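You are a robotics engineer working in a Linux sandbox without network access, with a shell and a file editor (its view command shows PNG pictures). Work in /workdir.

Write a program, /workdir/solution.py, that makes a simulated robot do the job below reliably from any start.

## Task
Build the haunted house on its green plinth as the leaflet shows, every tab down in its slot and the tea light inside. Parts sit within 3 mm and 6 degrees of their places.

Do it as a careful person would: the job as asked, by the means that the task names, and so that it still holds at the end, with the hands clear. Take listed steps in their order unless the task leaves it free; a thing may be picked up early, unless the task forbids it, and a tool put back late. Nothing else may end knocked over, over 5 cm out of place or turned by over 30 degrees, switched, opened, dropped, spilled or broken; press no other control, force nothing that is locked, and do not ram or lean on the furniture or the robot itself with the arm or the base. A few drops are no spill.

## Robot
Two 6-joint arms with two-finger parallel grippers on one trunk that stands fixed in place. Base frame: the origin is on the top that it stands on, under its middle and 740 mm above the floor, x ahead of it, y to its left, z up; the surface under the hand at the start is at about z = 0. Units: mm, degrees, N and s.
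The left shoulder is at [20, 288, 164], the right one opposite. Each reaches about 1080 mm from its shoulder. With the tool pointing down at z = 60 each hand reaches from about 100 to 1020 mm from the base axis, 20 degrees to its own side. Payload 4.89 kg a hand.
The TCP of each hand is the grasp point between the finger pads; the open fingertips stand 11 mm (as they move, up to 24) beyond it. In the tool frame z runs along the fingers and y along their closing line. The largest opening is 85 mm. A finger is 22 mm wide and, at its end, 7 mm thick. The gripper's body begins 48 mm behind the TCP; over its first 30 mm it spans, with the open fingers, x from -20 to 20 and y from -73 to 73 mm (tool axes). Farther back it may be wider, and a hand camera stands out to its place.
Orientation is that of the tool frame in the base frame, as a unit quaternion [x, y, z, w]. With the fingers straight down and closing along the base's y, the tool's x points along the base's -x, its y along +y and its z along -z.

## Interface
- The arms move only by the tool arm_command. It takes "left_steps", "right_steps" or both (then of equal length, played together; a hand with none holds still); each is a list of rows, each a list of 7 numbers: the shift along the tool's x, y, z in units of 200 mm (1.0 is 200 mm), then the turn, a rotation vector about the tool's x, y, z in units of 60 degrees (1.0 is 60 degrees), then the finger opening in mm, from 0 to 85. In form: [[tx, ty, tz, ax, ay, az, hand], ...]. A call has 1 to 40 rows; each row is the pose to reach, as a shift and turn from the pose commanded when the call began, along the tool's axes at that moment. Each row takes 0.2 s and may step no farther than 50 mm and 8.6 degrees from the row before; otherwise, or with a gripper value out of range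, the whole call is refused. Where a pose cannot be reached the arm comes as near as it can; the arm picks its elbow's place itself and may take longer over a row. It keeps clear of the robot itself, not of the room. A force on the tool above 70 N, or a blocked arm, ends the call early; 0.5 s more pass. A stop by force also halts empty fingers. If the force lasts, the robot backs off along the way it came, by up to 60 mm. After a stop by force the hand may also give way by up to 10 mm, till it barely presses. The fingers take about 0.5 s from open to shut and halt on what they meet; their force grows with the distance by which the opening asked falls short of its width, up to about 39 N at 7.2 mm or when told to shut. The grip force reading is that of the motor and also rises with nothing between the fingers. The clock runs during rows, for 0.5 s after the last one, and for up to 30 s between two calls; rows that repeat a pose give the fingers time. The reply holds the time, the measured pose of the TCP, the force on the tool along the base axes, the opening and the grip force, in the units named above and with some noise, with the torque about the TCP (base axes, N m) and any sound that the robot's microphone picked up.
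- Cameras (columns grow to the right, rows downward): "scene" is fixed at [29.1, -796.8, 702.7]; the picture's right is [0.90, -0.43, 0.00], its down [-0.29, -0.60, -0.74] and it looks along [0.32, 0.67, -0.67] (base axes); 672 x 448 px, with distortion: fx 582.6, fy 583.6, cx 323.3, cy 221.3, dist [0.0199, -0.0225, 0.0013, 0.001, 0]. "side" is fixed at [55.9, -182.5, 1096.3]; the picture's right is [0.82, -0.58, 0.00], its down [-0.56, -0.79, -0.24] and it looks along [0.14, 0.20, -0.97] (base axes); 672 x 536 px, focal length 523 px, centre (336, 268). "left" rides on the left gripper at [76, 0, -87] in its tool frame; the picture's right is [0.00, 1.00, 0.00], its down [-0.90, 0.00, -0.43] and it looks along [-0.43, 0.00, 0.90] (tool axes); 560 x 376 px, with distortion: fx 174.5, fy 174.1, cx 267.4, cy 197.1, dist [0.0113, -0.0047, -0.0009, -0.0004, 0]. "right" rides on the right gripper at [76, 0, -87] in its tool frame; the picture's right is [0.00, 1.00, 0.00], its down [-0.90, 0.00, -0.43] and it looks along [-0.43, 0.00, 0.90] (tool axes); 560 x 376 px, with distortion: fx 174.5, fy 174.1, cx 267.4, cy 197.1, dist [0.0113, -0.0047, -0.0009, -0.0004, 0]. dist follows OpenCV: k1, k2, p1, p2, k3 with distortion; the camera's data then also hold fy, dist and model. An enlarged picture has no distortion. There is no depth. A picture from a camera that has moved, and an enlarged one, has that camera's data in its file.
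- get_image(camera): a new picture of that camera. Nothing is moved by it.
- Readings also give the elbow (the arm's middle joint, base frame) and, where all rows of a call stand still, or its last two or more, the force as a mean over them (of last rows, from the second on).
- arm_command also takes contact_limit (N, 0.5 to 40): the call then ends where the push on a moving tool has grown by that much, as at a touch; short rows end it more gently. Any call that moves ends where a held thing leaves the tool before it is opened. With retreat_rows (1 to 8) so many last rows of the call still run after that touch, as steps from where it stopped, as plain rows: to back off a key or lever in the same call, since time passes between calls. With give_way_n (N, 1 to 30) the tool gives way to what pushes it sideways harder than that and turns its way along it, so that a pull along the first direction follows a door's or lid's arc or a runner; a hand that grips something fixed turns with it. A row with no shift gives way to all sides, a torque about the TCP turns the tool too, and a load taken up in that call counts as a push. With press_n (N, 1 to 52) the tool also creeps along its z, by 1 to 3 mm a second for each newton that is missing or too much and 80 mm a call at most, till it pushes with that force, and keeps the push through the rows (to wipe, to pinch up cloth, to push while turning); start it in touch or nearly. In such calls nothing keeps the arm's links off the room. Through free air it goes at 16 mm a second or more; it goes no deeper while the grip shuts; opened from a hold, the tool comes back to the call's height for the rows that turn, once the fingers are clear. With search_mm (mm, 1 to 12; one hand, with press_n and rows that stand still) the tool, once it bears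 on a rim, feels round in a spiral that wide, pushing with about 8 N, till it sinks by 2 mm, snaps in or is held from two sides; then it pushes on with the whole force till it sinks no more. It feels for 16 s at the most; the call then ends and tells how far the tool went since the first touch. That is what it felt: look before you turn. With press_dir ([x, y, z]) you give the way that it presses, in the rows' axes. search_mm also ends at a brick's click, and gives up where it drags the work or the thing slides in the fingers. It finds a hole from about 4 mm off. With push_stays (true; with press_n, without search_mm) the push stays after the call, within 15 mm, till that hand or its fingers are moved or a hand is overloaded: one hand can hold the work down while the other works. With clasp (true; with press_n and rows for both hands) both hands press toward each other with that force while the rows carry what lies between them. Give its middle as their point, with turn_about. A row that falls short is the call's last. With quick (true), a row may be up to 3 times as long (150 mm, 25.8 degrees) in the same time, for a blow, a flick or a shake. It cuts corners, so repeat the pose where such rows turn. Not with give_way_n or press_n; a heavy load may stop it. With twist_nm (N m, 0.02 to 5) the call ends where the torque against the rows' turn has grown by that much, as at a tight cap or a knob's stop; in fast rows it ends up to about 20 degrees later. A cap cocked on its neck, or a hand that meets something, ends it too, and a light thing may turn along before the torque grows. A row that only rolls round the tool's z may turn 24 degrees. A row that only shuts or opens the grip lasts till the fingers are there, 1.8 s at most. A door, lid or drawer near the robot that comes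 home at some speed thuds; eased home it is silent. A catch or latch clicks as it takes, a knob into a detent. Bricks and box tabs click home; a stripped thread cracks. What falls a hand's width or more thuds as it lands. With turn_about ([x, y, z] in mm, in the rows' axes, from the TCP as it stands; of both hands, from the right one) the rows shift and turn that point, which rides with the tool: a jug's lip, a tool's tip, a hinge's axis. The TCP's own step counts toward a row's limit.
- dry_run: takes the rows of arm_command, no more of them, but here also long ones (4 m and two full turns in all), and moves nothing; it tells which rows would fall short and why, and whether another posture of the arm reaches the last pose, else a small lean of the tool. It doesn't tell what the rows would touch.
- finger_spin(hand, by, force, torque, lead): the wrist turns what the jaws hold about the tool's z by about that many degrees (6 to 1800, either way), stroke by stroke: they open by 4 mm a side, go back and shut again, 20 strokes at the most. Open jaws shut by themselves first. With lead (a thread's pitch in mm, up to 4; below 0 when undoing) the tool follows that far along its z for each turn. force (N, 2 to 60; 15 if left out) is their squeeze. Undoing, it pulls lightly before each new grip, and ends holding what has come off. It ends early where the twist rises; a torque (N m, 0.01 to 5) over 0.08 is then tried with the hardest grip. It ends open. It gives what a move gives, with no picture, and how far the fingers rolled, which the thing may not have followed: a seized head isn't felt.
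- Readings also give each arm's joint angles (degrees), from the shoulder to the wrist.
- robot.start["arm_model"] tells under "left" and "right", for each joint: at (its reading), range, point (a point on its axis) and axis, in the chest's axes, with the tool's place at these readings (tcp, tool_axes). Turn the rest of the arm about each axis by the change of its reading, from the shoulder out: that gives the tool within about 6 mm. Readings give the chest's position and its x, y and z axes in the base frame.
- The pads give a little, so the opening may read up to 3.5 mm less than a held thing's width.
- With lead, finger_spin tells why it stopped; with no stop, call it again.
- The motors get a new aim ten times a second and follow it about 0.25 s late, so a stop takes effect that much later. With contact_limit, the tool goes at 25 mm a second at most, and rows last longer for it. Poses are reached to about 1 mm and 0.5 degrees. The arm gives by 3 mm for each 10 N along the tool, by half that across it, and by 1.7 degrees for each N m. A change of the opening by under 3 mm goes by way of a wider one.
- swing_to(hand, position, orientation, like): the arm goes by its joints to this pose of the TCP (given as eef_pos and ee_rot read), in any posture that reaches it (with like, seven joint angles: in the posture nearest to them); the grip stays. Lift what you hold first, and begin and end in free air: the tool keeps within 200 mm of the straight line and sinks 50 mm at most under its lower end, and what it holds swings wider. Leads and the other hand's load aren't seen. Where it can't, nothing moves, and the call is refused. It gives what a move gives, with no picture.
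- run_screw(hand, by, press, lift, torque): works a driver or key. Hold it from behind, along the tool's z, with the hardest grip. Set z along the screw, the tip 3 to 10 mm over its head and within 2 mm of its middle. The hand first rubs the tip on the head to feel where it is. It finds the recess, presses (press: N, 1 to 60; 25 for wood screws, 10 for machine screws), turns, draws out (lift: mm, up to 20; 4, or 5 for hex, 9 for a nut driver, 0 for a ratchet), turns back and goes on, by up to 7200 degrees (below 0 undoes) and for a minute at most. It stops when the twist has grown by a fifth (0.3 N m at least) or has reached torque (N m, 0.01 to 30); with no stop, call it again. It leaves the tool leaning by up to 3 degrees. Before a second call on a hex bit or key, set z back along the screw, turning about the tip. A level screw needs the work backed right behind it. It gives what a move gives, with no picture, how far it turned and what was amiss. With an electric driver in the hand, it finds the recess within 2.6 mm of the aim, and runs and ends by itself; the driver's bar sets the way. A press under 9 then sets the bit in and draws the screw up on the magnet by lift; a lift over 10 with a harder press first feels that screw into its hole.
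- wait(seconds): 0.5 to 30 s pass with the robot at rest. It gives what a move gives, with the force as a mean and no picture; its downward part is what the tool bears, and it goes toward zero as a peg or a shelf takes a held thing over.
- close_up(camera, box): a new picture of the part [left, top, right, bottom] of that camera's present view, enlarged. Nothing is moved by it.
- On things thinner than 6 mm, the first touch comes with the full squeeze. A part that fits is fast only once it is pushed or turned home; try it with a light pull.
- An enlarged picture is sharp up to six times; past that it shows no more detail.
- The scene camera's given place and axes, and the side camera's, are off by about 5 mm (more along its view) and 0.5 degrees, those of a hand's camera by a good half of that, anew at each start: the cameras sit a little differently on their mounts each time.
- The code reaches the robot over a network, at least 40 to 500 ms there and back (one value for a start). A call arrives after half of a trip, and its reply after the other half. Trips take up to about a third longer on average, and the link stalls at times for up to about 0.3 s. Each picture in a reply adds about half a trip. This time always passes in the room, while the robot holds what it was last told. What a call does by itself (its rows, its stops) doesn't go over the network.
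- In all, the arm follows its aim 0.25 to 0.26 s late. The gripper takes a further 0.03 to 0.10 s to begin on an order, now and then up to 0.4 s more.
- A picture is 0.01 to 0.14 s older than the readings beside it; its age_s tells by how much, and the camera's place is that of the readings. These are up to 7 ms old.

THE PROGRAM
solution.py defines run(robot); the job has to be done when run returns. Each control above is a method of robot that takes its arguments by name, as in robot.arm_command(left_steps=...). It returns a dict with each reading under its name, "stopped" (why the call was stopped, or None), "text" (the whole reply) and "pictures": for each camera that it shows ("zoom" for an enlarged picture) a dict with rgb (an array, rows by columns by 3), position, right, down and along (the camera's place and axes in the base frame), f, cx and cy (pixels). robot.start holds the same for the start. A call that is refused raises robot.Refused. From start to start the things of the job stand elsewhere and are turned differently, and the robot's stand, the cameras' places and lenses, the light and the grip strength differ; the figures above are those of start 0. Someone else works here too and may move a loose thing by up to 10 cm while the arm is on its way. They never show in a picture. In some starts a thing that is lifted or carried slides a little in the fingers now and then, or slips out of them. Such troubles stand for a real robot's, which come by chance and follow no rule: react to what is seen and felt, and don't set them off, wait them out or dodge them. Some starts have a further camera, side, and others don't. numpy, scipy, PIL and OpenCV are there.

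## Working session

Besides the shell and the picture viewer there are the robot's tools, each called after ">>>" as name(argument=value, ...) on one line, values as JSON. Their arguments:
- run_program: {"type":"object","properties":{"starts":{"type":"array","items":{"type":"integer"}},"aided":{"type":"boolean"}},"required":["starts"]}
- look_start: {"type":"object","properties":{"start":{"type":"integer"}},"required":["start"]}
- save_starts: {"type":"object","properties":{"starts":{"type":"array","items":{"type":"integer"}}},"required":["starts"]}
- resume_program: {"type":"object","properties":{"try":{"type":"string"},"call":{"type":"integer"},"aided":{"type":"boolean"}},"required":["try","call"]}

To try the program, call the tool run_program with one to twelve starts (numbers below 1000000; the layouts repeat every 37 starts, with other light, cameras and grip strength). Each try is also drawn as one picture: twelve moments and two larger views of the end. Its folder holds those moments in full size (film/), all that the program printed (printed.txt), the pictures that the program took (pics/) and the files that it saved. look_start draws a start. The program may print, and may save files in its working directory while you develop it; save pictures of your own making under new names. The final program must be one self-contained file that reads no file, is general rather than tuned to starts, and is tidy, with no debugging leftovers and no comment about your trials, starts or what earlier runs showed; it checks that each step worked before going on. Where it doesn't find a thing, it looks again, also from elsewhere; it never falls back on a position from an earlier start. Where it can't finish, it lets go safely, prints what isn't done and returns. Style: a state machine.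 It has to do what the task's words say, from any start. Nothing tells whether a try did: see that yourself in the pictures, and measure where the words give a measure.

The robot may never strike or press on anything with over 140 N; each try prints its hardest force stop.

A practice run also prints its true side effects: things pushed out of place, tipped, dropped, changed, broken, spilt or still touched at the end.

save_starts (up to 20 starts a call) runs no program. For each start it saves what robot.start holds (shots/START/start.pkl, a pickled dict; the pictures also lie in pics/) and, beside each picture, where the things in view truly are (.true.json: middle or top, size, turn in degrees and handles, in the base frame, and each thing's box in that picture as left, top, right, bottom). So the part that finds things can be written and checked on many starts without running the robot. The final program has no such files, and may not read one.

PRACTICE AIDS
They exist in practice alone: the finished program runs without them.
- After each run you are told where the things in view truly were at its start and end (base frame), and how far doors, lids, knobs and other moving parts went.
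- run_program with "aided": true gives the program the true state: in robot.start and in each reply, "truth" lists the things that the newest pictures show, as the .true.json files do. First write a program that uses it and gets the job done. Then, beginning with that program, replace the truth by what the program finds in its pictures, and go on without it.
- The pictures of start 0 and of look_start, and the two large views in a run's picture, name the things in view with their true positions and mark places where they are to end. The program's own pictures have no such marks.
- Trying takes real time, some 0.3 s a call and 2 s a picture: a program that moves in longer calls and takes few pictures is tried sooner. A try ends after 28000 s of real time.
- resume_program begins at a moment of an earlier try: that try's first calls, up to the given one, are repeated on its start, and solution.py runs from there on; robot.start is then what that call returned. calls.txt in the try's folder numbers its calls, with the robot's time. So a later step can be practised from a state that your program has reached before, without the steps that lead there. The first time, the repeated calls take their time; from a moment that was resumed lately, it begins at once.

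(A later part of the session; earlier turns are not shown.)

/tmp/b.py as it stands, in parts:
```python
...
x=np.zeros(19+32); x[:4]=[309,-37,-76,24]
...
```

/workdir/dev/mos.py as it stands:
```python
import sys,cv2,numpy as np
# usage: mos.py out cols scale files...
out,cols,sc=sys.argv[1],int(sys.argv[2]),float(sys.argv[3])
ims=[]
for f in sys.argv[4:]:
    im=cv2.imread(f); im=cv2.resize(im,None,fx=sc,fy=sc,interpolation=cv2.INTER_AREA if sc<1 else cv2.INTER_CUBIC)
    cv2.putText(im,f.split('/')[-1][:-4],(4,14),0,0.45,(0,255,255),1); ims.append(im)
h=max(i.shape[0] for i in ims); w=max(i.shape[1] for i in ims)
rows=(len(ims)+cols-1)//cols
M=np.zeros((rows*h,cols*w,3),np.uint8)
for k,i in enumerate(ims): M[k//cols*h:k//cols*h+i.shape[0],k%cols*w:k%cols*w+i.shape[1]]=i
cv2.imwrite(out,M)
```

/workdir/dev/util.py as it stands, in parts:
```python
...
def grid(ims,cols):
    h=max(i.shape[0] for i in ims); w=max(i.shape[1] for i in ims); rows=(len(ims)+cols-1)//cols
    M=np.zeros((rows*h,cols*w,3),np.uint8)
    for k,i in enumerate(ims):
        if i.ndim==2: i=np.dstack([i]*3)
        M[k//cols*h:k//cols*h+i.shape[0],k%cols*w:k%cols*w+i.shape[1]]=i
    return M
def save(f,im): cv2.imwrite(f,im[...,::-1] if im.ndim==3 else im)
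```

>>> run_program(starts=[3], aided=true)

```text
start 3: the program ran to its end; ended at 76 s after 51 calls; force stops 1, the hardest at 70 N; side effects: none; picture: runs/011_start3/film.png
truly, at the start (base frame, mm): house plinth middle [309.0, -37.0, 15.0], turned -76.0 degrees; back gable middle [310.0, 350.0, 67.0], turned -90.0 degrees; side wall middle [236.0, 350.0, 44.0], turned -90.0 degrees; door gable middle [310.0, 230.0, 67.0], turned -90.0 degrees; bare tree middle [310.0, -365.0, 54.0], turned -90.0 degrees; ghost figure middle [310.0, -448.0, 41.0], turned -90.0 degrees; gravestone middle [236.0, -450.0, 32.0], turned -90.0 degrees; picket fence middle [236.0, -368.0, 27.0], turned -90.0 degrees; side wall middle [236.0, 230.0, 44.0], turned -90.0 degrees; battery tea light middle [164.0, -92.0, 18.0], turned 12.0 degrees; house roof middle [273.0, -245.0, 56.0], turned -90.0 degrees; purple t-shirt middle [482.0, -455.0, 36.0], its own corners (two of the hem, then the upper outer ends) [[483.0, -375.0, 2.0], [493.0, -447.0, 2.0], [390.0, -502.0, 1.0], [565.0, -400.0, 1.0]], the middle of its top edge [469.0, -537.0, 5.0], 19% lying open; haunted house leaflet middle [599.0, -10.0, 133.0], turned -83.0 degrees; figure holder middle [273.0, -330.0, 8.0], turned -90.0 degrees; orange t-shirt middle [478.0, 375.0, 36.0], its own corners (two of the hem, then the upper outer ends) [[477.0, 296.0, 2.0], [467.0, 368.0, 2.0], [570.0, 422.0, 1.0], [395.0, 320.0, 1.0]], the middle of its top edge [491.0, 457.0, 5.0], 20% lying open; wall holder middle [273.0, 250.0, 8.0], turned -90.0 degrees
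truly, at the end (base frame, mm): house plinth middle [309.0, -37.0, 15.0], turned -76.0 degrees; back gable middle [310.0, 350.0, 67.0], turned -90.0 degrees; side wall middle [236.0, 350.0, 44.0], turned -90.0 degrees; door gable middle [310.0, 230.0, 67.0], turned -90.0 degrees; bare tree middle [310.0, -365.0, 54.0], turned -90.0 degrees; ghost figure middle [310.0, -448.0, 41.0], turned -90.0 degrees; gravestone middle [236.0, -450.0, 32.0], turned -90.0 degrees; picket fence middle [236.0, -368.0, 27.0], turned -90.0 degrees; side wall middle [236.0, 230.0, 44.0], turned -90.0 degrees; battery tea light middle [164.0, -92.0, 18.0], turned 12.0 degrees; house roof middle [293.0, -246.0, 56.0], turned -90.0 degrees; purple t-shirt middle [482.0, -455.0, 36.0], its own corners (two of the hem, then the upper outer ends) [[483.0, -375.0, 2.0], [493.0, -447.0, 2.0], [390.0, -502.0, 1.0], [565.0, -400.0, 1.0]], the middle of its top edge [469.0, -537.0, 5.0], 19% lying open; figure holder middle [273.0, -330.0, 8.0], turned -90.0 degrees; green mesh bundle middle [452.0, 187.0, 863.0], turned -90.0 degrees; purple mesh bundle middle [452.0, 280.0, 863.0], turned -90.0 degrees; mesh bundle holder middle [560.0, 280.0, 828.0], turned -90.0 degrees
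27.3
right to [ 273. -245.  130.] err [-0.6 -0.6 -0.3] [0.   0.16 0.  ] F [0.0, -0.1, 0.3] op 24.7 None 28.3
right to [ 273. -245.  130.] err [ 0.4  0.4 -0.4] [ 0.08 -0.41  0.  ] F [0.2, 0.7, -0.3] op 24.7 None 29.3
right to [ 273. -245.  106.] err [ 0.2  0.4 14.1] [0.   0.16 0.  ] F [-4.2, -1.0, 38.3] op 25.9 None 31.0
right to [ 273.2 -244.6  120.1] err [-0.9 -0.6  0.6] [-0.32 -0.16 -0.  ] F [-1.2, -0.1, 1.6] op 0.1 stopped in row 1 (right hand): the force on the tool passed its limit at 70 N (the readings are from after the stop); the commanded pose is now the measured one 32.4
[ 272.3 -245.2  120.7]
right to [ 273. -245.  130.] err [-0.1 -0.3 -0.1] [ 0.08 -0.08  0.  ] F [-0.7, 0.8, -1.0] op 0.1 None 33.4
right to [330. -60. 290.] err [3.4 0.3 0.5] [-0.   -0.16  0.  ] F [-0.1, 0.5, 0.4] op 0.1 None 35.4
left to [330.   85.9 290. ] err [0.3  0.53 1.28] [ 0.33 -0.13 -0.31] F [0.0, -0.7, -0.3] op 85.4 None 37.9
right to [330. -60. 290.] err [-2.7 -0.6 -0.3] [-0.11  0.46  0.11] F [-0.1, -1.0, -0.3] op 0.1 None 41.2
right to [330. -60. 290.] err [-0.1  0.4  0.1] [ 0.32 -0.16  0.  ] F [-0.7, 0.3, -0.5] op 0.1 None 44.8
right to [330. -60. 300.] err [-0.5  0.4 -0.3] [-0.28 -0.24 -0.27] F [0.4, 0.0, 0.6] op 0.1 None 47.0
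right to [330. -60. 290.] err [ 0.2 -1.3  0.5] [0.08 0.08 0.16] F [0.5, 0.5, -0.1] op 0.1 None 49.1
right to [ 273. -245.  200.] err [-0.2  4.   1.3] [0.41 0.08 0.16] F [0.2, -0.2, 0.4] op 0.1 None 50.7
right to [ 273. -245.  107.] err [ 0.3 -3.3 13.2] [ 0.16  0.   -0.  ] F [-12.9, 4.6, 42.9] op 0.1 None 53.7
right to [ 273.3 -248.3  120.2] err [ 0.1 -0.1  0.2] [-0.    0.16  0.  ] F [-0.2, -0.2, 0.6] op 25.0 None 55.7
right to [ 273. -245.  200.] err [  0.   -0.3 -14.8] [-0.49 -0.16  0.  ] F [-0.3, -0.2, 0.9] op 25.0 None 56.9
right to [330. -60. 260.] err [-1.5 -2.3 -1.8] [ 0.08  0.08 -0.32] F [-0.4, 0.2, 0.1] op 40.1 None 58.9
right to [330. -60. 260.] err [1.2 1.1 0.7] [0.08 0.08 0.16] F [0.2, -0.1, 0.1] op 75.0 None 60.2
right to [330. -60. 220.] err [ 0.8  1.3 -0.5] [-0.11  0.    0.  ] F [-0.4, 0.3, 0.8] op 75.0 None 63.8
right to [ 400. -400.  300.] err [-0.6  0.9 -0.2] [0.34 0.   0.11] F [0.6, -0.3, 0.0] op 75.0 None 66.1
left to [203.1  44.  321.4] err [-0.77 -1.74 -0.59] [-0.08  0.04  0.24] F [-0.5, -0.5, -0.1] op 85.4 None 68.9
left to [330. 150. 300.] err [-0.4 -0.3  1.5] [-0.02  0.17 -0.28] F [-1.0, 0.0, 0.7] op 85.4 None 72.0
left to [380.7 100.  482.6] err [3.16 1.   0.18] [-0.01 -0.1   0.32] F [-0.1, 0.2, -0.4] op 85.4 None 75.7
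```

```bash
cd /workdir; d=$(ls -d runs/* | tail -1); python3 dev/mos.py /tmp/m.png 4 0.85 $(ls $d/pics/*.png | grep -v /000)
```

```text
(no output)
```

View /tmp/m.png

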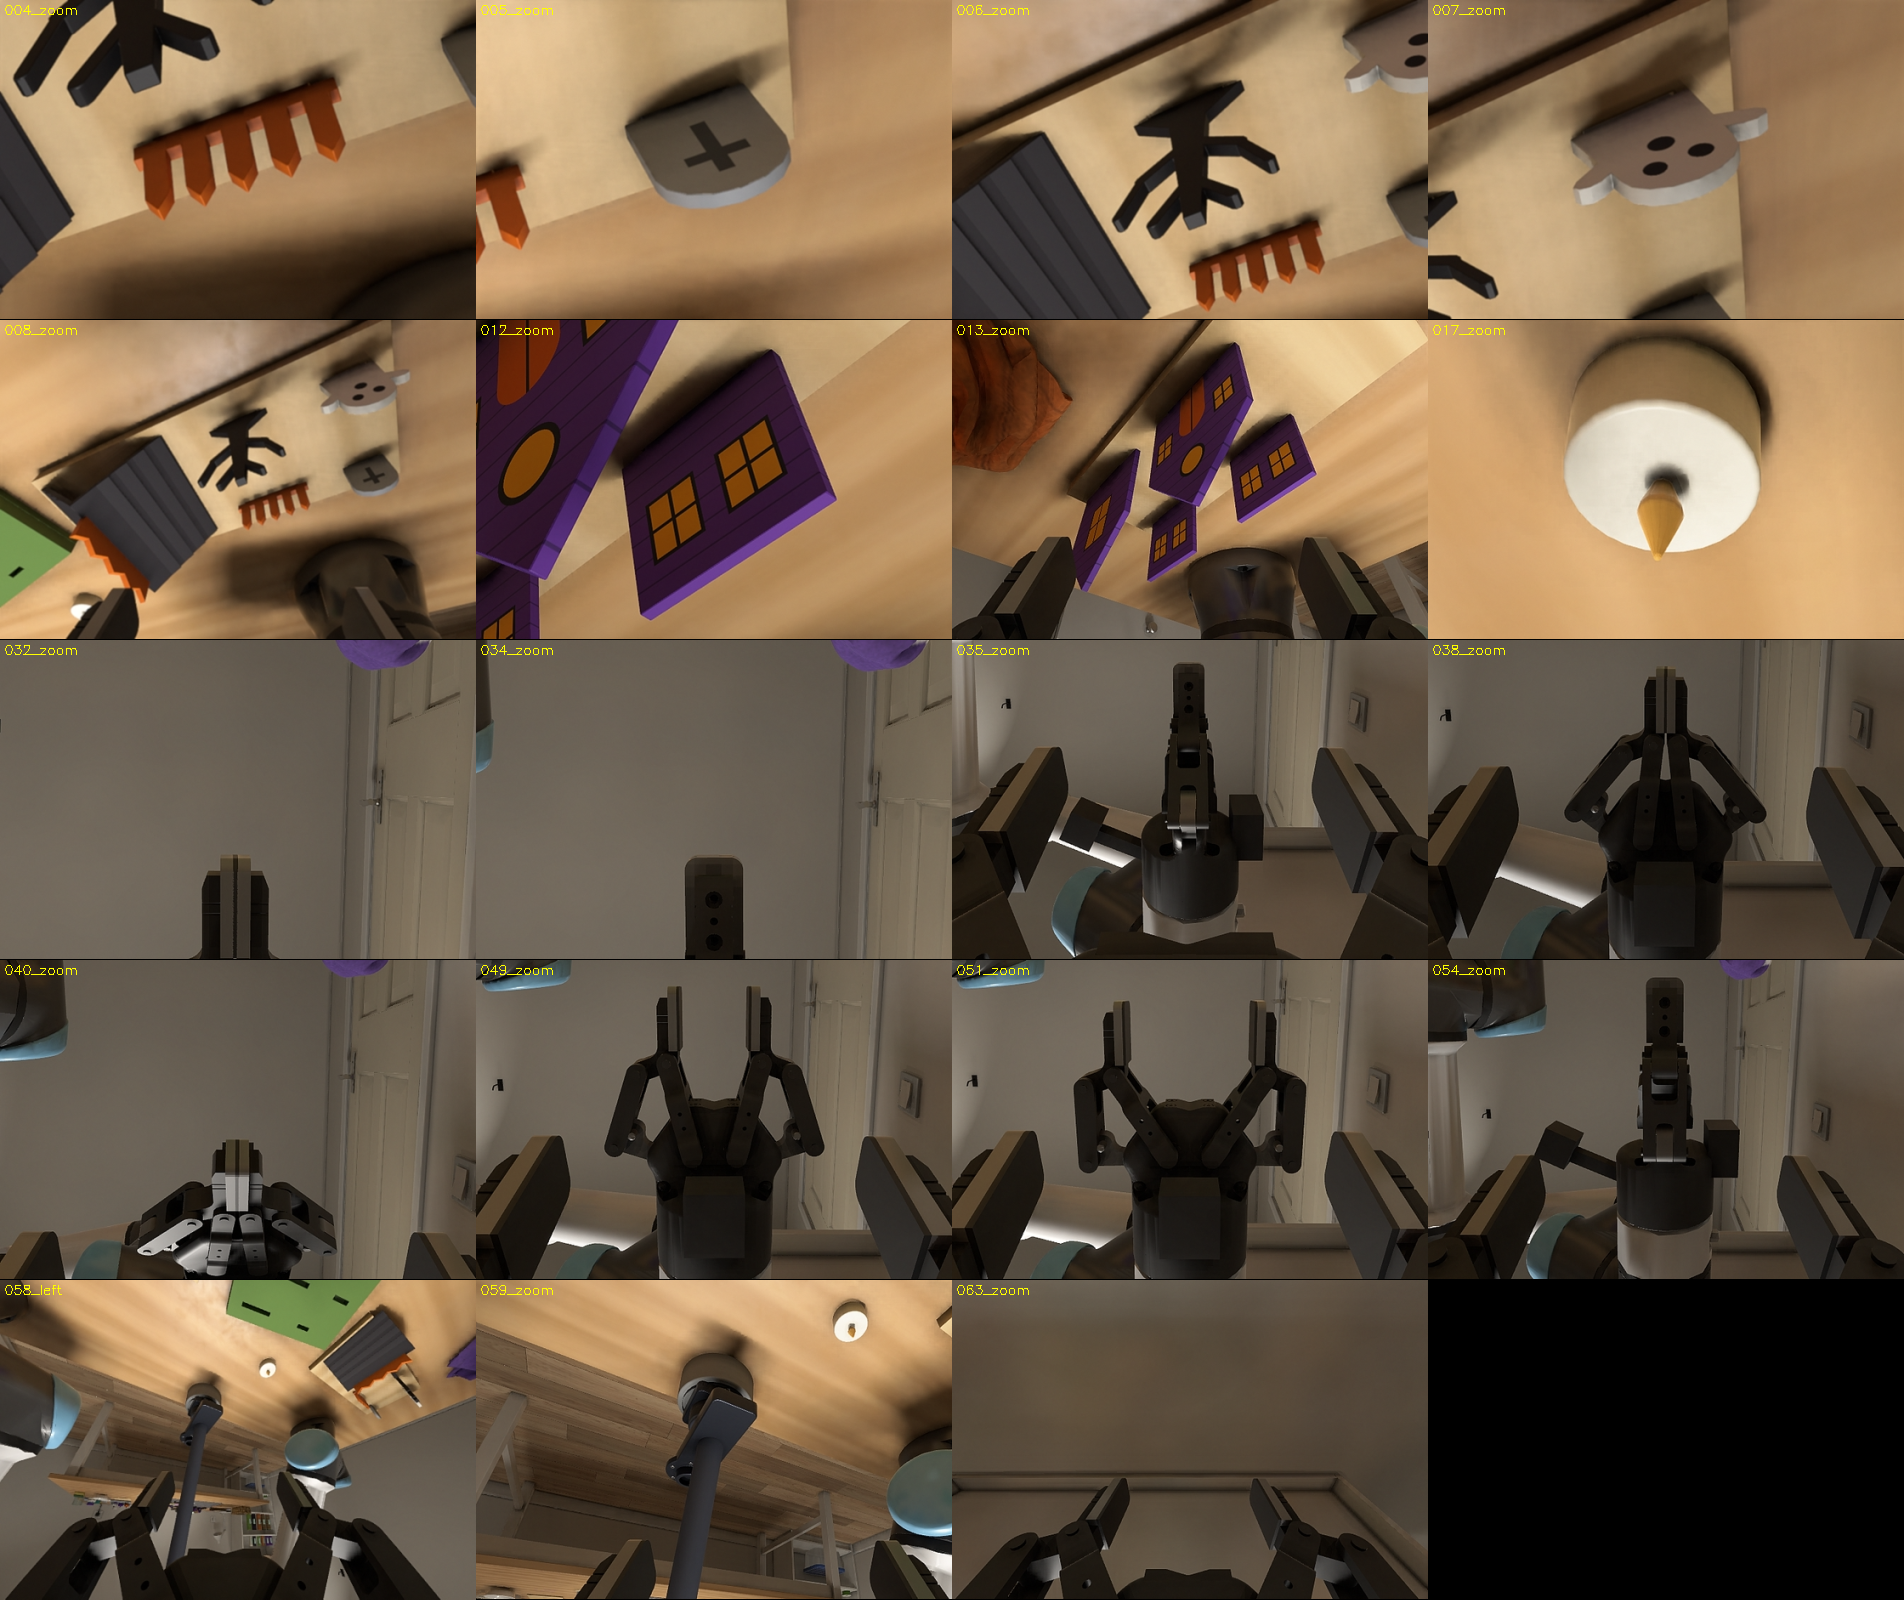

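```bash
cd /workdir; ls; ls dev runs; cat dev/base.py; cat dev/util.py
```

```text
dev
pics
runs
shots
solution.py
start0
dev:
base.py
e1.py
e2.py
e3.py
e4.py
e5.py
e6.py
e7.py
e8.py
mos.py
util.py

runs:
003_start0
004_start0
005_start0
006_start3
007_start3
008_start3
009_start3
010_start3
010_start5
011_start3
import numpy as np, cv2, pickle, json
from scipy.spatial.transform import Rotation as Rot, Slerp
np.set_printoptions(precision=2,suppress=True)
def tool_down(yaw, pitch=0.0):
    R0 = np.diag([-1., 1., -1.])
    return Rot.from_euler('z', yaw, degrees=True).as_matrix() @ Rot.from_euler('y', -pitch, degrees=True).as_matrix() @ R0

class Arm:
    def __init__(s, robot, name):
        s.robot, s.name = robot, name
        s.upd(robot.start); s.g = 85.
    def upd(s,r):
        s.p = np.array(r[s.name+'_eef_pos'], float)
        s.R = Rot.from_quat(r[s.name+'_ee_rot']).as_matrix(); s.r=r
    def rows(s,p,R,g,step=45.,astep=8.):
        d = s.R.T @ (p - s.p)
        rv = Rot.from_matrix(s.R.T @ R).as_rotvec(degrees=True)
        n = max(1, int(np.ceil(max(np.linalg.norm(d)/step, np.linalg.norm(rv)/astep))))
        return [[float(v) for v in [*(d*k/n/200), *(rv*k/n/60), g]] for k in range(1, n+1)]
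    def move(s, p=None, R=None, g=None, step=45., astep=8., hold=0, **kw):
        p = s.p if p is None else np.array(p, float)
        R = s.R if R is None else R
        g = s.g if g is None else g
        rows=s.rows(p,R,g,step,astep)
        rows += [rows[-1]]*hold
        r = s.robot.arm_command(**{s.name+'_steps': rows}, **kw)
        s.upd(r); s.g = g
        print(s.name, 'to', np.round(p,1), 'err', s.p-p, Rot.from_matrix(s.R@R.T).as_rotvec(degrees=True), 'F', r[s.name+'_ft_force'], 'op', r[s.name+'_opening'], r['stopped'], r['time_s'])
        return r
    def dry(s,p,R,step=45.,astep=8.):
        r=s.robot.dry_run(**{s.name+'_steps': s.rows(np.array(p,float),R,s.g,step,astep)})
        return r
def project(c, P):
    P = np.atleast_2d(P) - c['position']
    x, y, z = P @ c['right'], P @ c['down'], P @ c['along']
    return np.c_[c['cx'] + c['f']*x/z, c['cy'] + c.get('fy', c['f'])*y/z]
def handcam(r, name):
    p = np.array(r[name+'_eef_pos']); R = Rot.from_quat(r[name+'_ee_rot']).as_matrix()
    return dict(position=p+R@[76,0,-87], right=R@[0,1,0], down=R@[-.9028,0,-.4302], along=R@[-.4302,0,.9028], f=174.5, cx=267.4, cy=197.1)
def zoom(robot, name, c, P, rad):
    u = project(c, P)[0]; d = (np.array(P)-c['position'])@c['along']
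    h = min(188,max(rad*c['f']/d, 31)); w = h*560/376
    l = np.clip(u[0]-w,0,560-2*w); t=np.clip(u[1]-h,0,376-2*h)
    return robot.close_up(camera=name, box=[int(l),int(t),int(l+2*w),int(t+2*h)])
def campose(pos, yaw, tilt):
    R = tool_down(yaw, tilt-25.48)
    return np.array(pos,float)-R@[76,0,-87], R
def fine(A,p,R,tol=.35,n=8):
    p=np.array(p,float)
    A.move(p,R,hold=1)
    for k in range(n):
        e=A.p-p
        if np.linalg.norm(e[:2])<tol and abs(e[2])<1.2: break
        A.move(p,R,hold=1)
def axes(yaw):
    a=np.radians(yaw); return np.array([np.cos(a),np.sin(a),0]),np.array([-np.sin(a),np.cos(a),0])
def tr(r,n):
    return [(t['centre'],t['yaw'],t['tilt']) for t in r.get('truth',[]) if t['name']==n]
import pickle,json,glob,cv2,numpy as np
def load_start(s):
    d=pickle.load(open(f'/workdir/shots/{s}/start.pkl','rb'))
    th={}
    for f in glob.glob(f'/workdir/shots/{s}/pics/*.true.json'):
        for t in json.load(open(f))['things']: th[(t['name'],tuple(t['centre']))]=t
    T={}
    for k,t in sorted(th.items()): T[k[0] if k[0] not in T else k[0]+'2']=t
    return d,T
def load_pic(f):
    f=f.replace('.png','').replace('.json','')
    c=json.load(open(f+'.json')); 
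    for k in ('position','right','down','along'): c[k]=np.array(c[k])
    c['rgb']=cv2.imread(f+'.png')[...,::-1].copy(); return c
def proj(c,P):
    P=np.asarray(P,float)-c['position']
    z=P@c['along']; z=np.where(z>1,z,np.nan); x=P@c['right']/z; y=P@c['down']/z
    if c.get('dist') is not None:
        k1,k2,p1,p2,k3=c['dist']; r=x*x+y*y; s=1+k1*r+k2*r*r+k3*r**3
        x,y=x*s+2*p1*x*y+p2*(r+2*x*x), y*s+p1*(r+2*y*y)+2*p2*x*y
    return np.stack([c['cx']+c['f']*x,c['cy']+c.get('fy',c['f'])*y],-1)
def rect(c,o,a,b,ar,br,res,off=0.0):
    A,B=np.meshgrid(np.arange(*ar,res if ar[1]>ar[0] else -res),np.arange(*br,res if br[1]>br[0] else -res))
    P=np.array(o,float)+A[...,None]*np.array(a)+B[...,None]*np.array(b)
    u=np.nan_to_num(proj(c,P),nan=-10).astype(np.float32)+off
    return cv2.remap(c['rgb'],u[...,0],u[...,1],cv2.INTER_CUBIC)
def axes(yaw):
    a=np.radians(yaw); return np.array([np.cos(a),np.sin(a),0]),np.array([-np.sin(a),np.cos(a),0])
def grid(ims,cols):
    h=max(i.shape[0] for i in ims); w=max(i.shape[1] for i in ims); rows=(len(ims)+cols-1)//cols
    M=np.zeros((rows*h,cols*w,3),np.uint8)
    for k,i in enumerate(ims):
        if i.ndim==2: i=np.dstack([i]*3)
        M[k//cols*h:k//cols*h+i.shape[0],k%cols*w:k%cols*w+i.shape[1]]=i
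    return M
def save(f,im): cv2.imwrite(f,im[...,::-1] if im.ndim==3 else im)
```

```bash
cd /workdir; cat dev/e8.py; cat /tmp/c.py; python3 -c "
import json;print(json.dumps(json.load(open('shots/0/pics/000_scene.true.json')))[:3000])"; ls shots/0/pics
```

```text
def run(robot):
    L, R = Arm(robot,'left'), Arm(robot,'right')
    log=[]
    def shot(tag,A,P,rad):
        z=zoom(robot,A.name,handcam(A.r,A.name),P,rad)
        log.append((tag,A.name,{k:v for k,v in A.r.items() if k not in('pictures','truth')},z['pictures']['zoom'],z['truth'],L.p,L.R,R.p,R.R))
        pickle.dump(log,open('geo.pkl','wb'))
    def cam(A,pos,yaw,tilt,g=None):
        p,Rm=campose(pos,yaw,tilt); A.move(p,Rm,g,hold=2)
    R.move([380,-380,250],tool_down(90)); 
    cam(R,[385,-375,235],170,45); shot('fence',R,[236,-368,35],35); shot('grave',R,[236,-450,40],35); shot('tree',R,[310,-365,60],55); shot('ghost',R,[310,-448,50],45)
    shot('figs',R,[273,-350,30],130)
    R.move([380,-380,250],tool_down(90))
    cam(L,[390,140,240],130,45); shot('side',L,[236,230,50],50); shot('walls',L,[273,280,50],130)
    L.move([330,100,250],tool_down(0))
    cam(L,[200,20,150],-100,60); shot('tea',L,[164,-92,18],25)
    L.move([330,150,300],tool_down(-90,20))
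    # roof
    R.move([273,-245,200],tool_down(90),25); fine(R,[273,-245,130],tool_down(90),.7); R.move([273,-245,106],step=5); R.move(g=0); print(R.p)
    R.move([273,-245,130],step=5); R.move([330,-60,290],tool_down(90),hold=1)
    cam(L,[330,190,240],-90,100)
    shot('roof_end',L,R.p+[0,0,-45],60)
    R.move([330,-60,290],tool_down(0),hold=1); shot('roof_side',L,R.p+[0,0,-45],60); shot('grip_side',L,R.p+[0,0,80],120)
    R.move([330,-60,290],tool_down(90),hold=1); shot('grip_face',L,R.p+[0,0,60],100)
    R.move([330,-60,300],tool_down(90,45),hold=1); shot('roof_under',L,R.p+R.R[:,2]*50,70)
    R.move([330,-60,290],tool_down(90),hold=1)
    R.move([273,-245,200],tool_down(90)); R.move([273,-245,107],step=8); R.move(g=25); R.move([273,-245,200]);
    for g in (40,75):
        R.move([330,-60,260],tool_down(90),g,hold=2); shot('grip%d'%g,L,R.p+[0,0,60],100)
    R.move([330,-60,220],tool_down(0),hold=2); shot('grip_side2',L,R.p+[0,0,80],120)
    R.move([400,-400,300])
    cam(L,[300,100,350],-150,60); robot.get_image(camera='left'); shot('pole',L,[0,0,100],200)
    L.move([330,150,300],tool_down(-70,20))
    cam(L,[300,100,400],0,120); shot('shelf',L,[700,100,600],400)
exec(open('/tmp/b.py').read().split('# per-view')[0].replace('for s in range(0,37,6)','for s in [3]'))
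P,_,_=pts(np.array([[-22,61.5,36.5,5.5],[-64.5,24,5.5,44.5],[20.5,24,5.5,44.5],[-22,-13.5,56.5,5.5],[73,45,32.5,5.5],[68,-12,28.5,5.5],[-58,-60,50.5,5.5],[35,-60,23.5,5.5],[0,0,210,160]]))
M=np.array([[0,1,0],[-.9028,0,-.4302],[-.4302,0,.9028]]).T
for src in ('cam','tcp'):
 for fixoff in (None,-.5,0):
  for arm in ('left','right'):
    V=[]
    for (n,r,c),o in zip(log,obs):
        if n!=arm: continue
        c=dict(c)
        if src=='tcp':
            R=np.c_[c['right'],c['down'],c['along']]@M.T
            c['position']=np.array(r[n+'_eef_pos'])+R@[76,0,-87]
        V.append((c,o))
    def res(x,split=False):
        o=[(((proj(cam(c,np.r_[x[4:10],0],x[10] if fixoff is None else fixoff),world(x[:4],P))-q)*nn).sum(1))[ok] for c,(q,nn,ok) in V]
        return o if split else np.concatenate(o)
    x=least_squares(res,np.r_[pose,np.zeros(7)],loss='soft_l1',f_scale=.2).x
    print(src,fixoff,arm,x,[round(float(np.median(abs(o))),2) for o in res(x,True)])
{"time_s": 0.0, "things": [{"name": "house plinth", "centre": [400.0, -45.0, 15.0], "size": [210.0, 160.0, 29.0], "yaw": 174.0, "tilt": 0, "foot_top_z": [0.0, 29.0], "box": [264, 156, 401, 241]}, {"name": "back gable", "centre": [296.0, 342.0, 67.0], "size": [90.0, 5.0, 128.0], "yaw": -95.0, "tilt": 0, "foot_top_z": [3.0, 131.0], "box": [204, 62, 219, 119]}, {"name": "side wall", "centre": [222.0, 348.0, 44.0], "size": [68.0, 5.0, 81.0], "yaw": -95.0, "tilt": 0, "foot_top_z": [3.0, 84.0], "box": [171, 80, 184, 123]}, {"name": "door gable", "centre": [285.0, 222.0, 67.0], "size": [90.0, 5.0, 128.0], "yaw": -95.0, "tilt": 0, "foot_top_z": [3.0, 131.0], "box": [216, 88, 232, 149]}, {"name": "bare tree", "centre": [310.0, -365.0, 54.0], "size": [56.0, 5.0, 101.0], "yaw": -90.0, "tilt": 0, "foot_top_z": [3.0, 104.0], "box": [363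, 291, 387, 351]}, {"name": "ghost figure", "centre": [310.0, -448.0, 41.0], "size": [53.0, 5.0, 76.0], "yaw": -90.0, "tilt": 0, "foot_top_z": [3.0, 79.0], "box": [393, 351, 418, 396]}, {"name": "gravestone", "centre": [236.0, -450.0, 32.0], "size": [34.0, 5.0, 58.0], "yaw": -90.0, "tilt": 0, "foot_top_z": [3.0, 61.0], "box": [347, 381, 364, 418]}, {"name": "picket fence", "centre": [236.0, -368.0, 27.0], "size": [66.0, 5.0, 48.0], "yaw": -90.0, "tilt": 0, "foot_top_z": [3.0, 51.0], "box": [315, 329, 339, 378]}, {"name": "side wall", "centre": [212.0, 229.0, 44.0], "size": [68.0, 5.0, 81.0], "yaw": -95.0, "tilt": 0, "foot_top_z": [3.0, 84.0], "box": [182, 107, 195, 153]}, {"name": "battery tea light", "centre": [373.0, 139.0, 18.0], "size": [37.0, 37.0, 36.0], "yaw": 59.0, "tilt": 0, "foot_top_z": [0.0, 36.0], "box": [271, 139, 289, 159]}, {"name": "house roof", "centre": [342.0, -221.0, 48.0], "size": [123.0, 104.0, 81.0], "yaw": -114.0, "tilt": 8, "foot_top_z": [0.0, 97.0], "box": [314, 230, 383, 298]}, {"name": "purple t-shirt", "centre": [482.0, -455.0, 36.0], "corners": [[377.0, -507.0, 5.0], [454.0, -546.0, 13.0], [585.0, -394.0, 6.0], [500.0, -358.0, 11.0]], "top_z": 125.0, "own_corners": [[483.0, -375.0, 2.0], [493.0, -447.0, 2.0], [390.0, -502.0, 1.0], [565.0, -400.0, 1.0]], "lies_open": 0.19, "neck": [469.0, -537.0, 5.0], "box": [450, 278, 575, 416]}, {"name": "haunted house leaflet", "centre": [625.0, -40.0, 133.0], "size": [420.0, 193.0, 265.0], "yaw": -90.0, "tilt": 0, "foot_top_z": [0.0, 265.0], "box": [340, 28, 550, 249]}, {"name": "orange t-shirt", "centre": [478.0, 375.0, 36.0], "corners": [[375.0, 314.0, 6.0], [460.0, 279.0, 11.0], [583.0, 427.0, 5.0], [506.0, 466.0, 13.0]], "top_z": 125.0, "own_corners": [[477.0, 296.0, 2.0], [467.0, 368.0, 2.0], [570.0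, 422.0, 1.0], [395.0, 320.0, 1.0]], "lies_open": 0.2, "neck": [491.0, 457.0, 5.0], "box": [242, 34, 320, 114]}, {"name": "figure holder", "centre": [273.0, -330.0, 8.0], "size": [300.0, 120.0, 16.0], "yaw": -90.0, "tilt": 0, "foot_top_z": [0.0, 16.0], "box": [263, 257, 430, 440]}, {"name": "wall holder", "centre": [250.0, 245.0, 8.0], "size": [300.0, 120.0, 16
000_left.json
000_left.png
000_left.true.json
000_right.json
000_right.png
000_right.true.json
000_scene.json
000_scene.png
000_scene.true.json
000_side.json
000_side.png
000_side.true.json
```

View /workdir/start0/pics/000_scene.png

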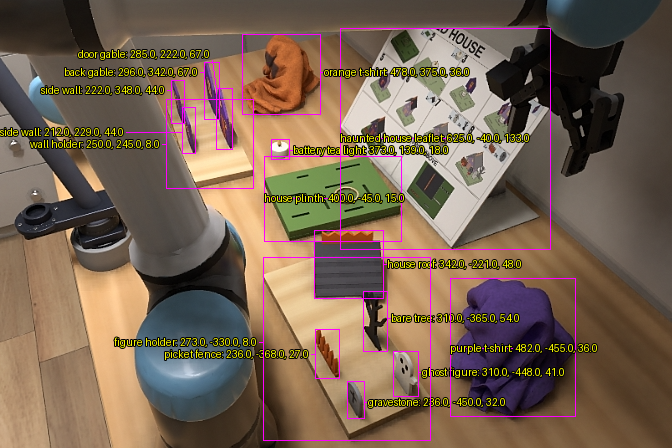

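```bash
cd /workdir; cat /tmp/b.py; python3 - <<'E'
import pickle
g=pickle.load(open('runs/011_start3/geo.pkl','rb'))
import sys; sys.path.insert(0,'dev')
from util import *
ims=[x[3]['rgb'] for x in g]
print([x[0] for x in g])
save('/tmp/m.png',grid([ims[i] for i in (0,1,2,3,4,5,6,7)],3))
E
```

```text
import sys; sys.path.insert(0,'dev')
from util import *
from scipy.spatial.transform import Rotation as Rot
from scipy.optimize import least_squares
from scipy.ndimage import map_coordinates, gaussian_filter
np.set_printoptions(precision=3,suppress=True,linewidth=150)
for s in range(0,37,6):
    d,T=load_start(s)
    for n in ('left','right'):
        c=d['pictures'][n]; R=Rot.from_quat(d[n+'_ee_rot']).as_matrix()
        print(s,n,R.T@(c['position']-d[n+'_eef_pos']),R.T@c['along'],c['f'],c['cx'],c['cy'],c['dist'])
log=pickle.load(open('runs/006_start3/cal.pkl','rb'))[:12]
S=np.array([[-22,61.2,36.5,5.5],[-64.5,24,5.5,44.5],[20.5,24,5.5,44.5],[-22,-13.4,56.5,5.5],[73,45,32.5,5.5],[68,-12,28.5,5.5],[-57.6,-60,50.5,5.5],[35.4,-60,23.5,5.5],[0,0,210,160]])
def pts(S):
    P=[];N=[];pol=[]
    for i,(x,y,w,h) in enumerate(S):
        for nx,ny in ((1,0),(-1,0),(0,1),(0,-1)):
            L0=(S0[i][3] if nx else S0[i][2]); m=max(2,int(L0/4))
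            for t in np.linspace(-L0/2+1.8,L0/2-1.8,m):
                P.append([x+nx*w/2+(0 if nx else t),y+ny*h/2+(0 if ny else t),0]);N.append([nx,ny,0]);pol.append(1 if i<8 else -1)
    return np.array(P),np.array(N,float),np.array(pol)
S0=S.copy()
def cam(c,dl,off):
    R=np.c_[c['right'],c['down'],c['along']]; U,_,V=np.linalg.svd(R); R=U@V
    R2=R@Rot.from_rotvec(dl[3:6],degrees=True).as_matrix()
    return dict(c,position=c['position']+R@dl[:3],right=R2[:,0],down=R2[:,1],along=R2[:,2],cx=c['cx']+off,cy=c['cy']+off,f=c['f']*(1+dl[6]/100))
def unpack(x):
    S=S0.copy(); S[:8]+=x[19:].reshape(8,4); return x[:4],{'left':x[4:11],'right':x[11:18]},x[18],S
def world(pose,P,v=False):
    a,b=axes(pose[2]); return P@np.array([a,b,[0,0,1]])+(0 if v else np.array([pose[0],pose[1],pose[3]]))
x=np.zeros(19+32); x[:4]=[309,-37,-76,24]
for it,rg in enumerate((6,3,2,2)):
    pose,dl,off,S=unpack(x); P,N,pol=pts(S); obs=[]
    for n,r,c in log:
        cc=cam(c,dl[n],off); W=world(pose,P); u=proj(cc,W); t=world(pose,np.c_[-N[:,1],N[:,0],N[:,2]],True)
        tt=proj(cc,W+t*.1)-u; tt/=np.linalg.norm(tt,axis=1)[:,None]; nn=np.c_[tt[:,1],-tt[:,0]]
        nn*=np.sign(((proj(cc,W+world(pose,N,True)*.1)-u)*nn).sum(1))[:,None]
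        f=c['rgb'].astype(np.float32); G=f[...,1]; gr=G-np.maximum(f[...,0],f[...,2])*0.9
        s=np.arange(-rg,rg+.01,.25); Q=u[:,None]+s[None,:,None]*nn[:,None]
        def samp(I,o): 
            q=Q+o*nn[:,None]; return map_coordinates(gaussian_filter(I,.6),[q[...,1],q[...,0]],order=3,mode='nearest')
        g=np.where(pol[:,None]>0,samp(G,.5)-samp(G,-.5),samp(gr,-.5)-samp(gr,.5))
        k=g.argmax(1); ok=(k>0)&(k<len(s)-1)&(g.max(1)>4)&(u>4).all(1)&(u[:,0]<555)&(u[:,1]<370); k=np.clip(k,1,len(s)-2); i=np.arange(len(k))
        a,b,cq=g[i,k-1],g[i,k],g[i,k+1]; d=s[k]+.25*.5*(a-cq)/(a-2*b+cq-1e-9)
        ok&=pol>0 if it>5 else True
        obs.append((u+d[:,None]*nn,nn,ok))
    def res(x,split=False):
        pose,dl,off,S=unpack(x); P,_,_=pts(S); W=world(pose,P); o=[]
        for (n,r,c),(q,nn,ok) in zip(log,obs): o.append((((proj(cam(c,dl[n],off),W)-q)*nn).sum(1))[ok])
        return o if split else np.concatenate(o+[x[19:]*.05])
    x=least_squares(res,x,loss='soft_l1',f_scale=.2).x
    print(it,[round(float(np.median(abs(o))),2) for o in res(x,True)])
pose,dl,off,S=unpack(x); print(pose,dl,off); print(S)
# per-view plinth pose with calibration fixed
P,_,_=pts(S)
for (n,r,c),(q,nn,ok) in zip(log,obs):
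    cc=cam(c,dl[n],off)
    print(n,least_squares(lambda p:(((proj(cc,world(p,P))-q)*nn).sum(1))[ok],pose,loss='soft_l1',f_scale=.2).x-pose)
['fence', 'grave', 'tree', 'ghost', 'figs', 'side', 'walls', 'tea', 'roof_end', 'roof_side', 'grip_side', 'grip_face', 'roof_under', 'grip40', 'grip75', 'grip_side2', 'pole', 'shelf']
```

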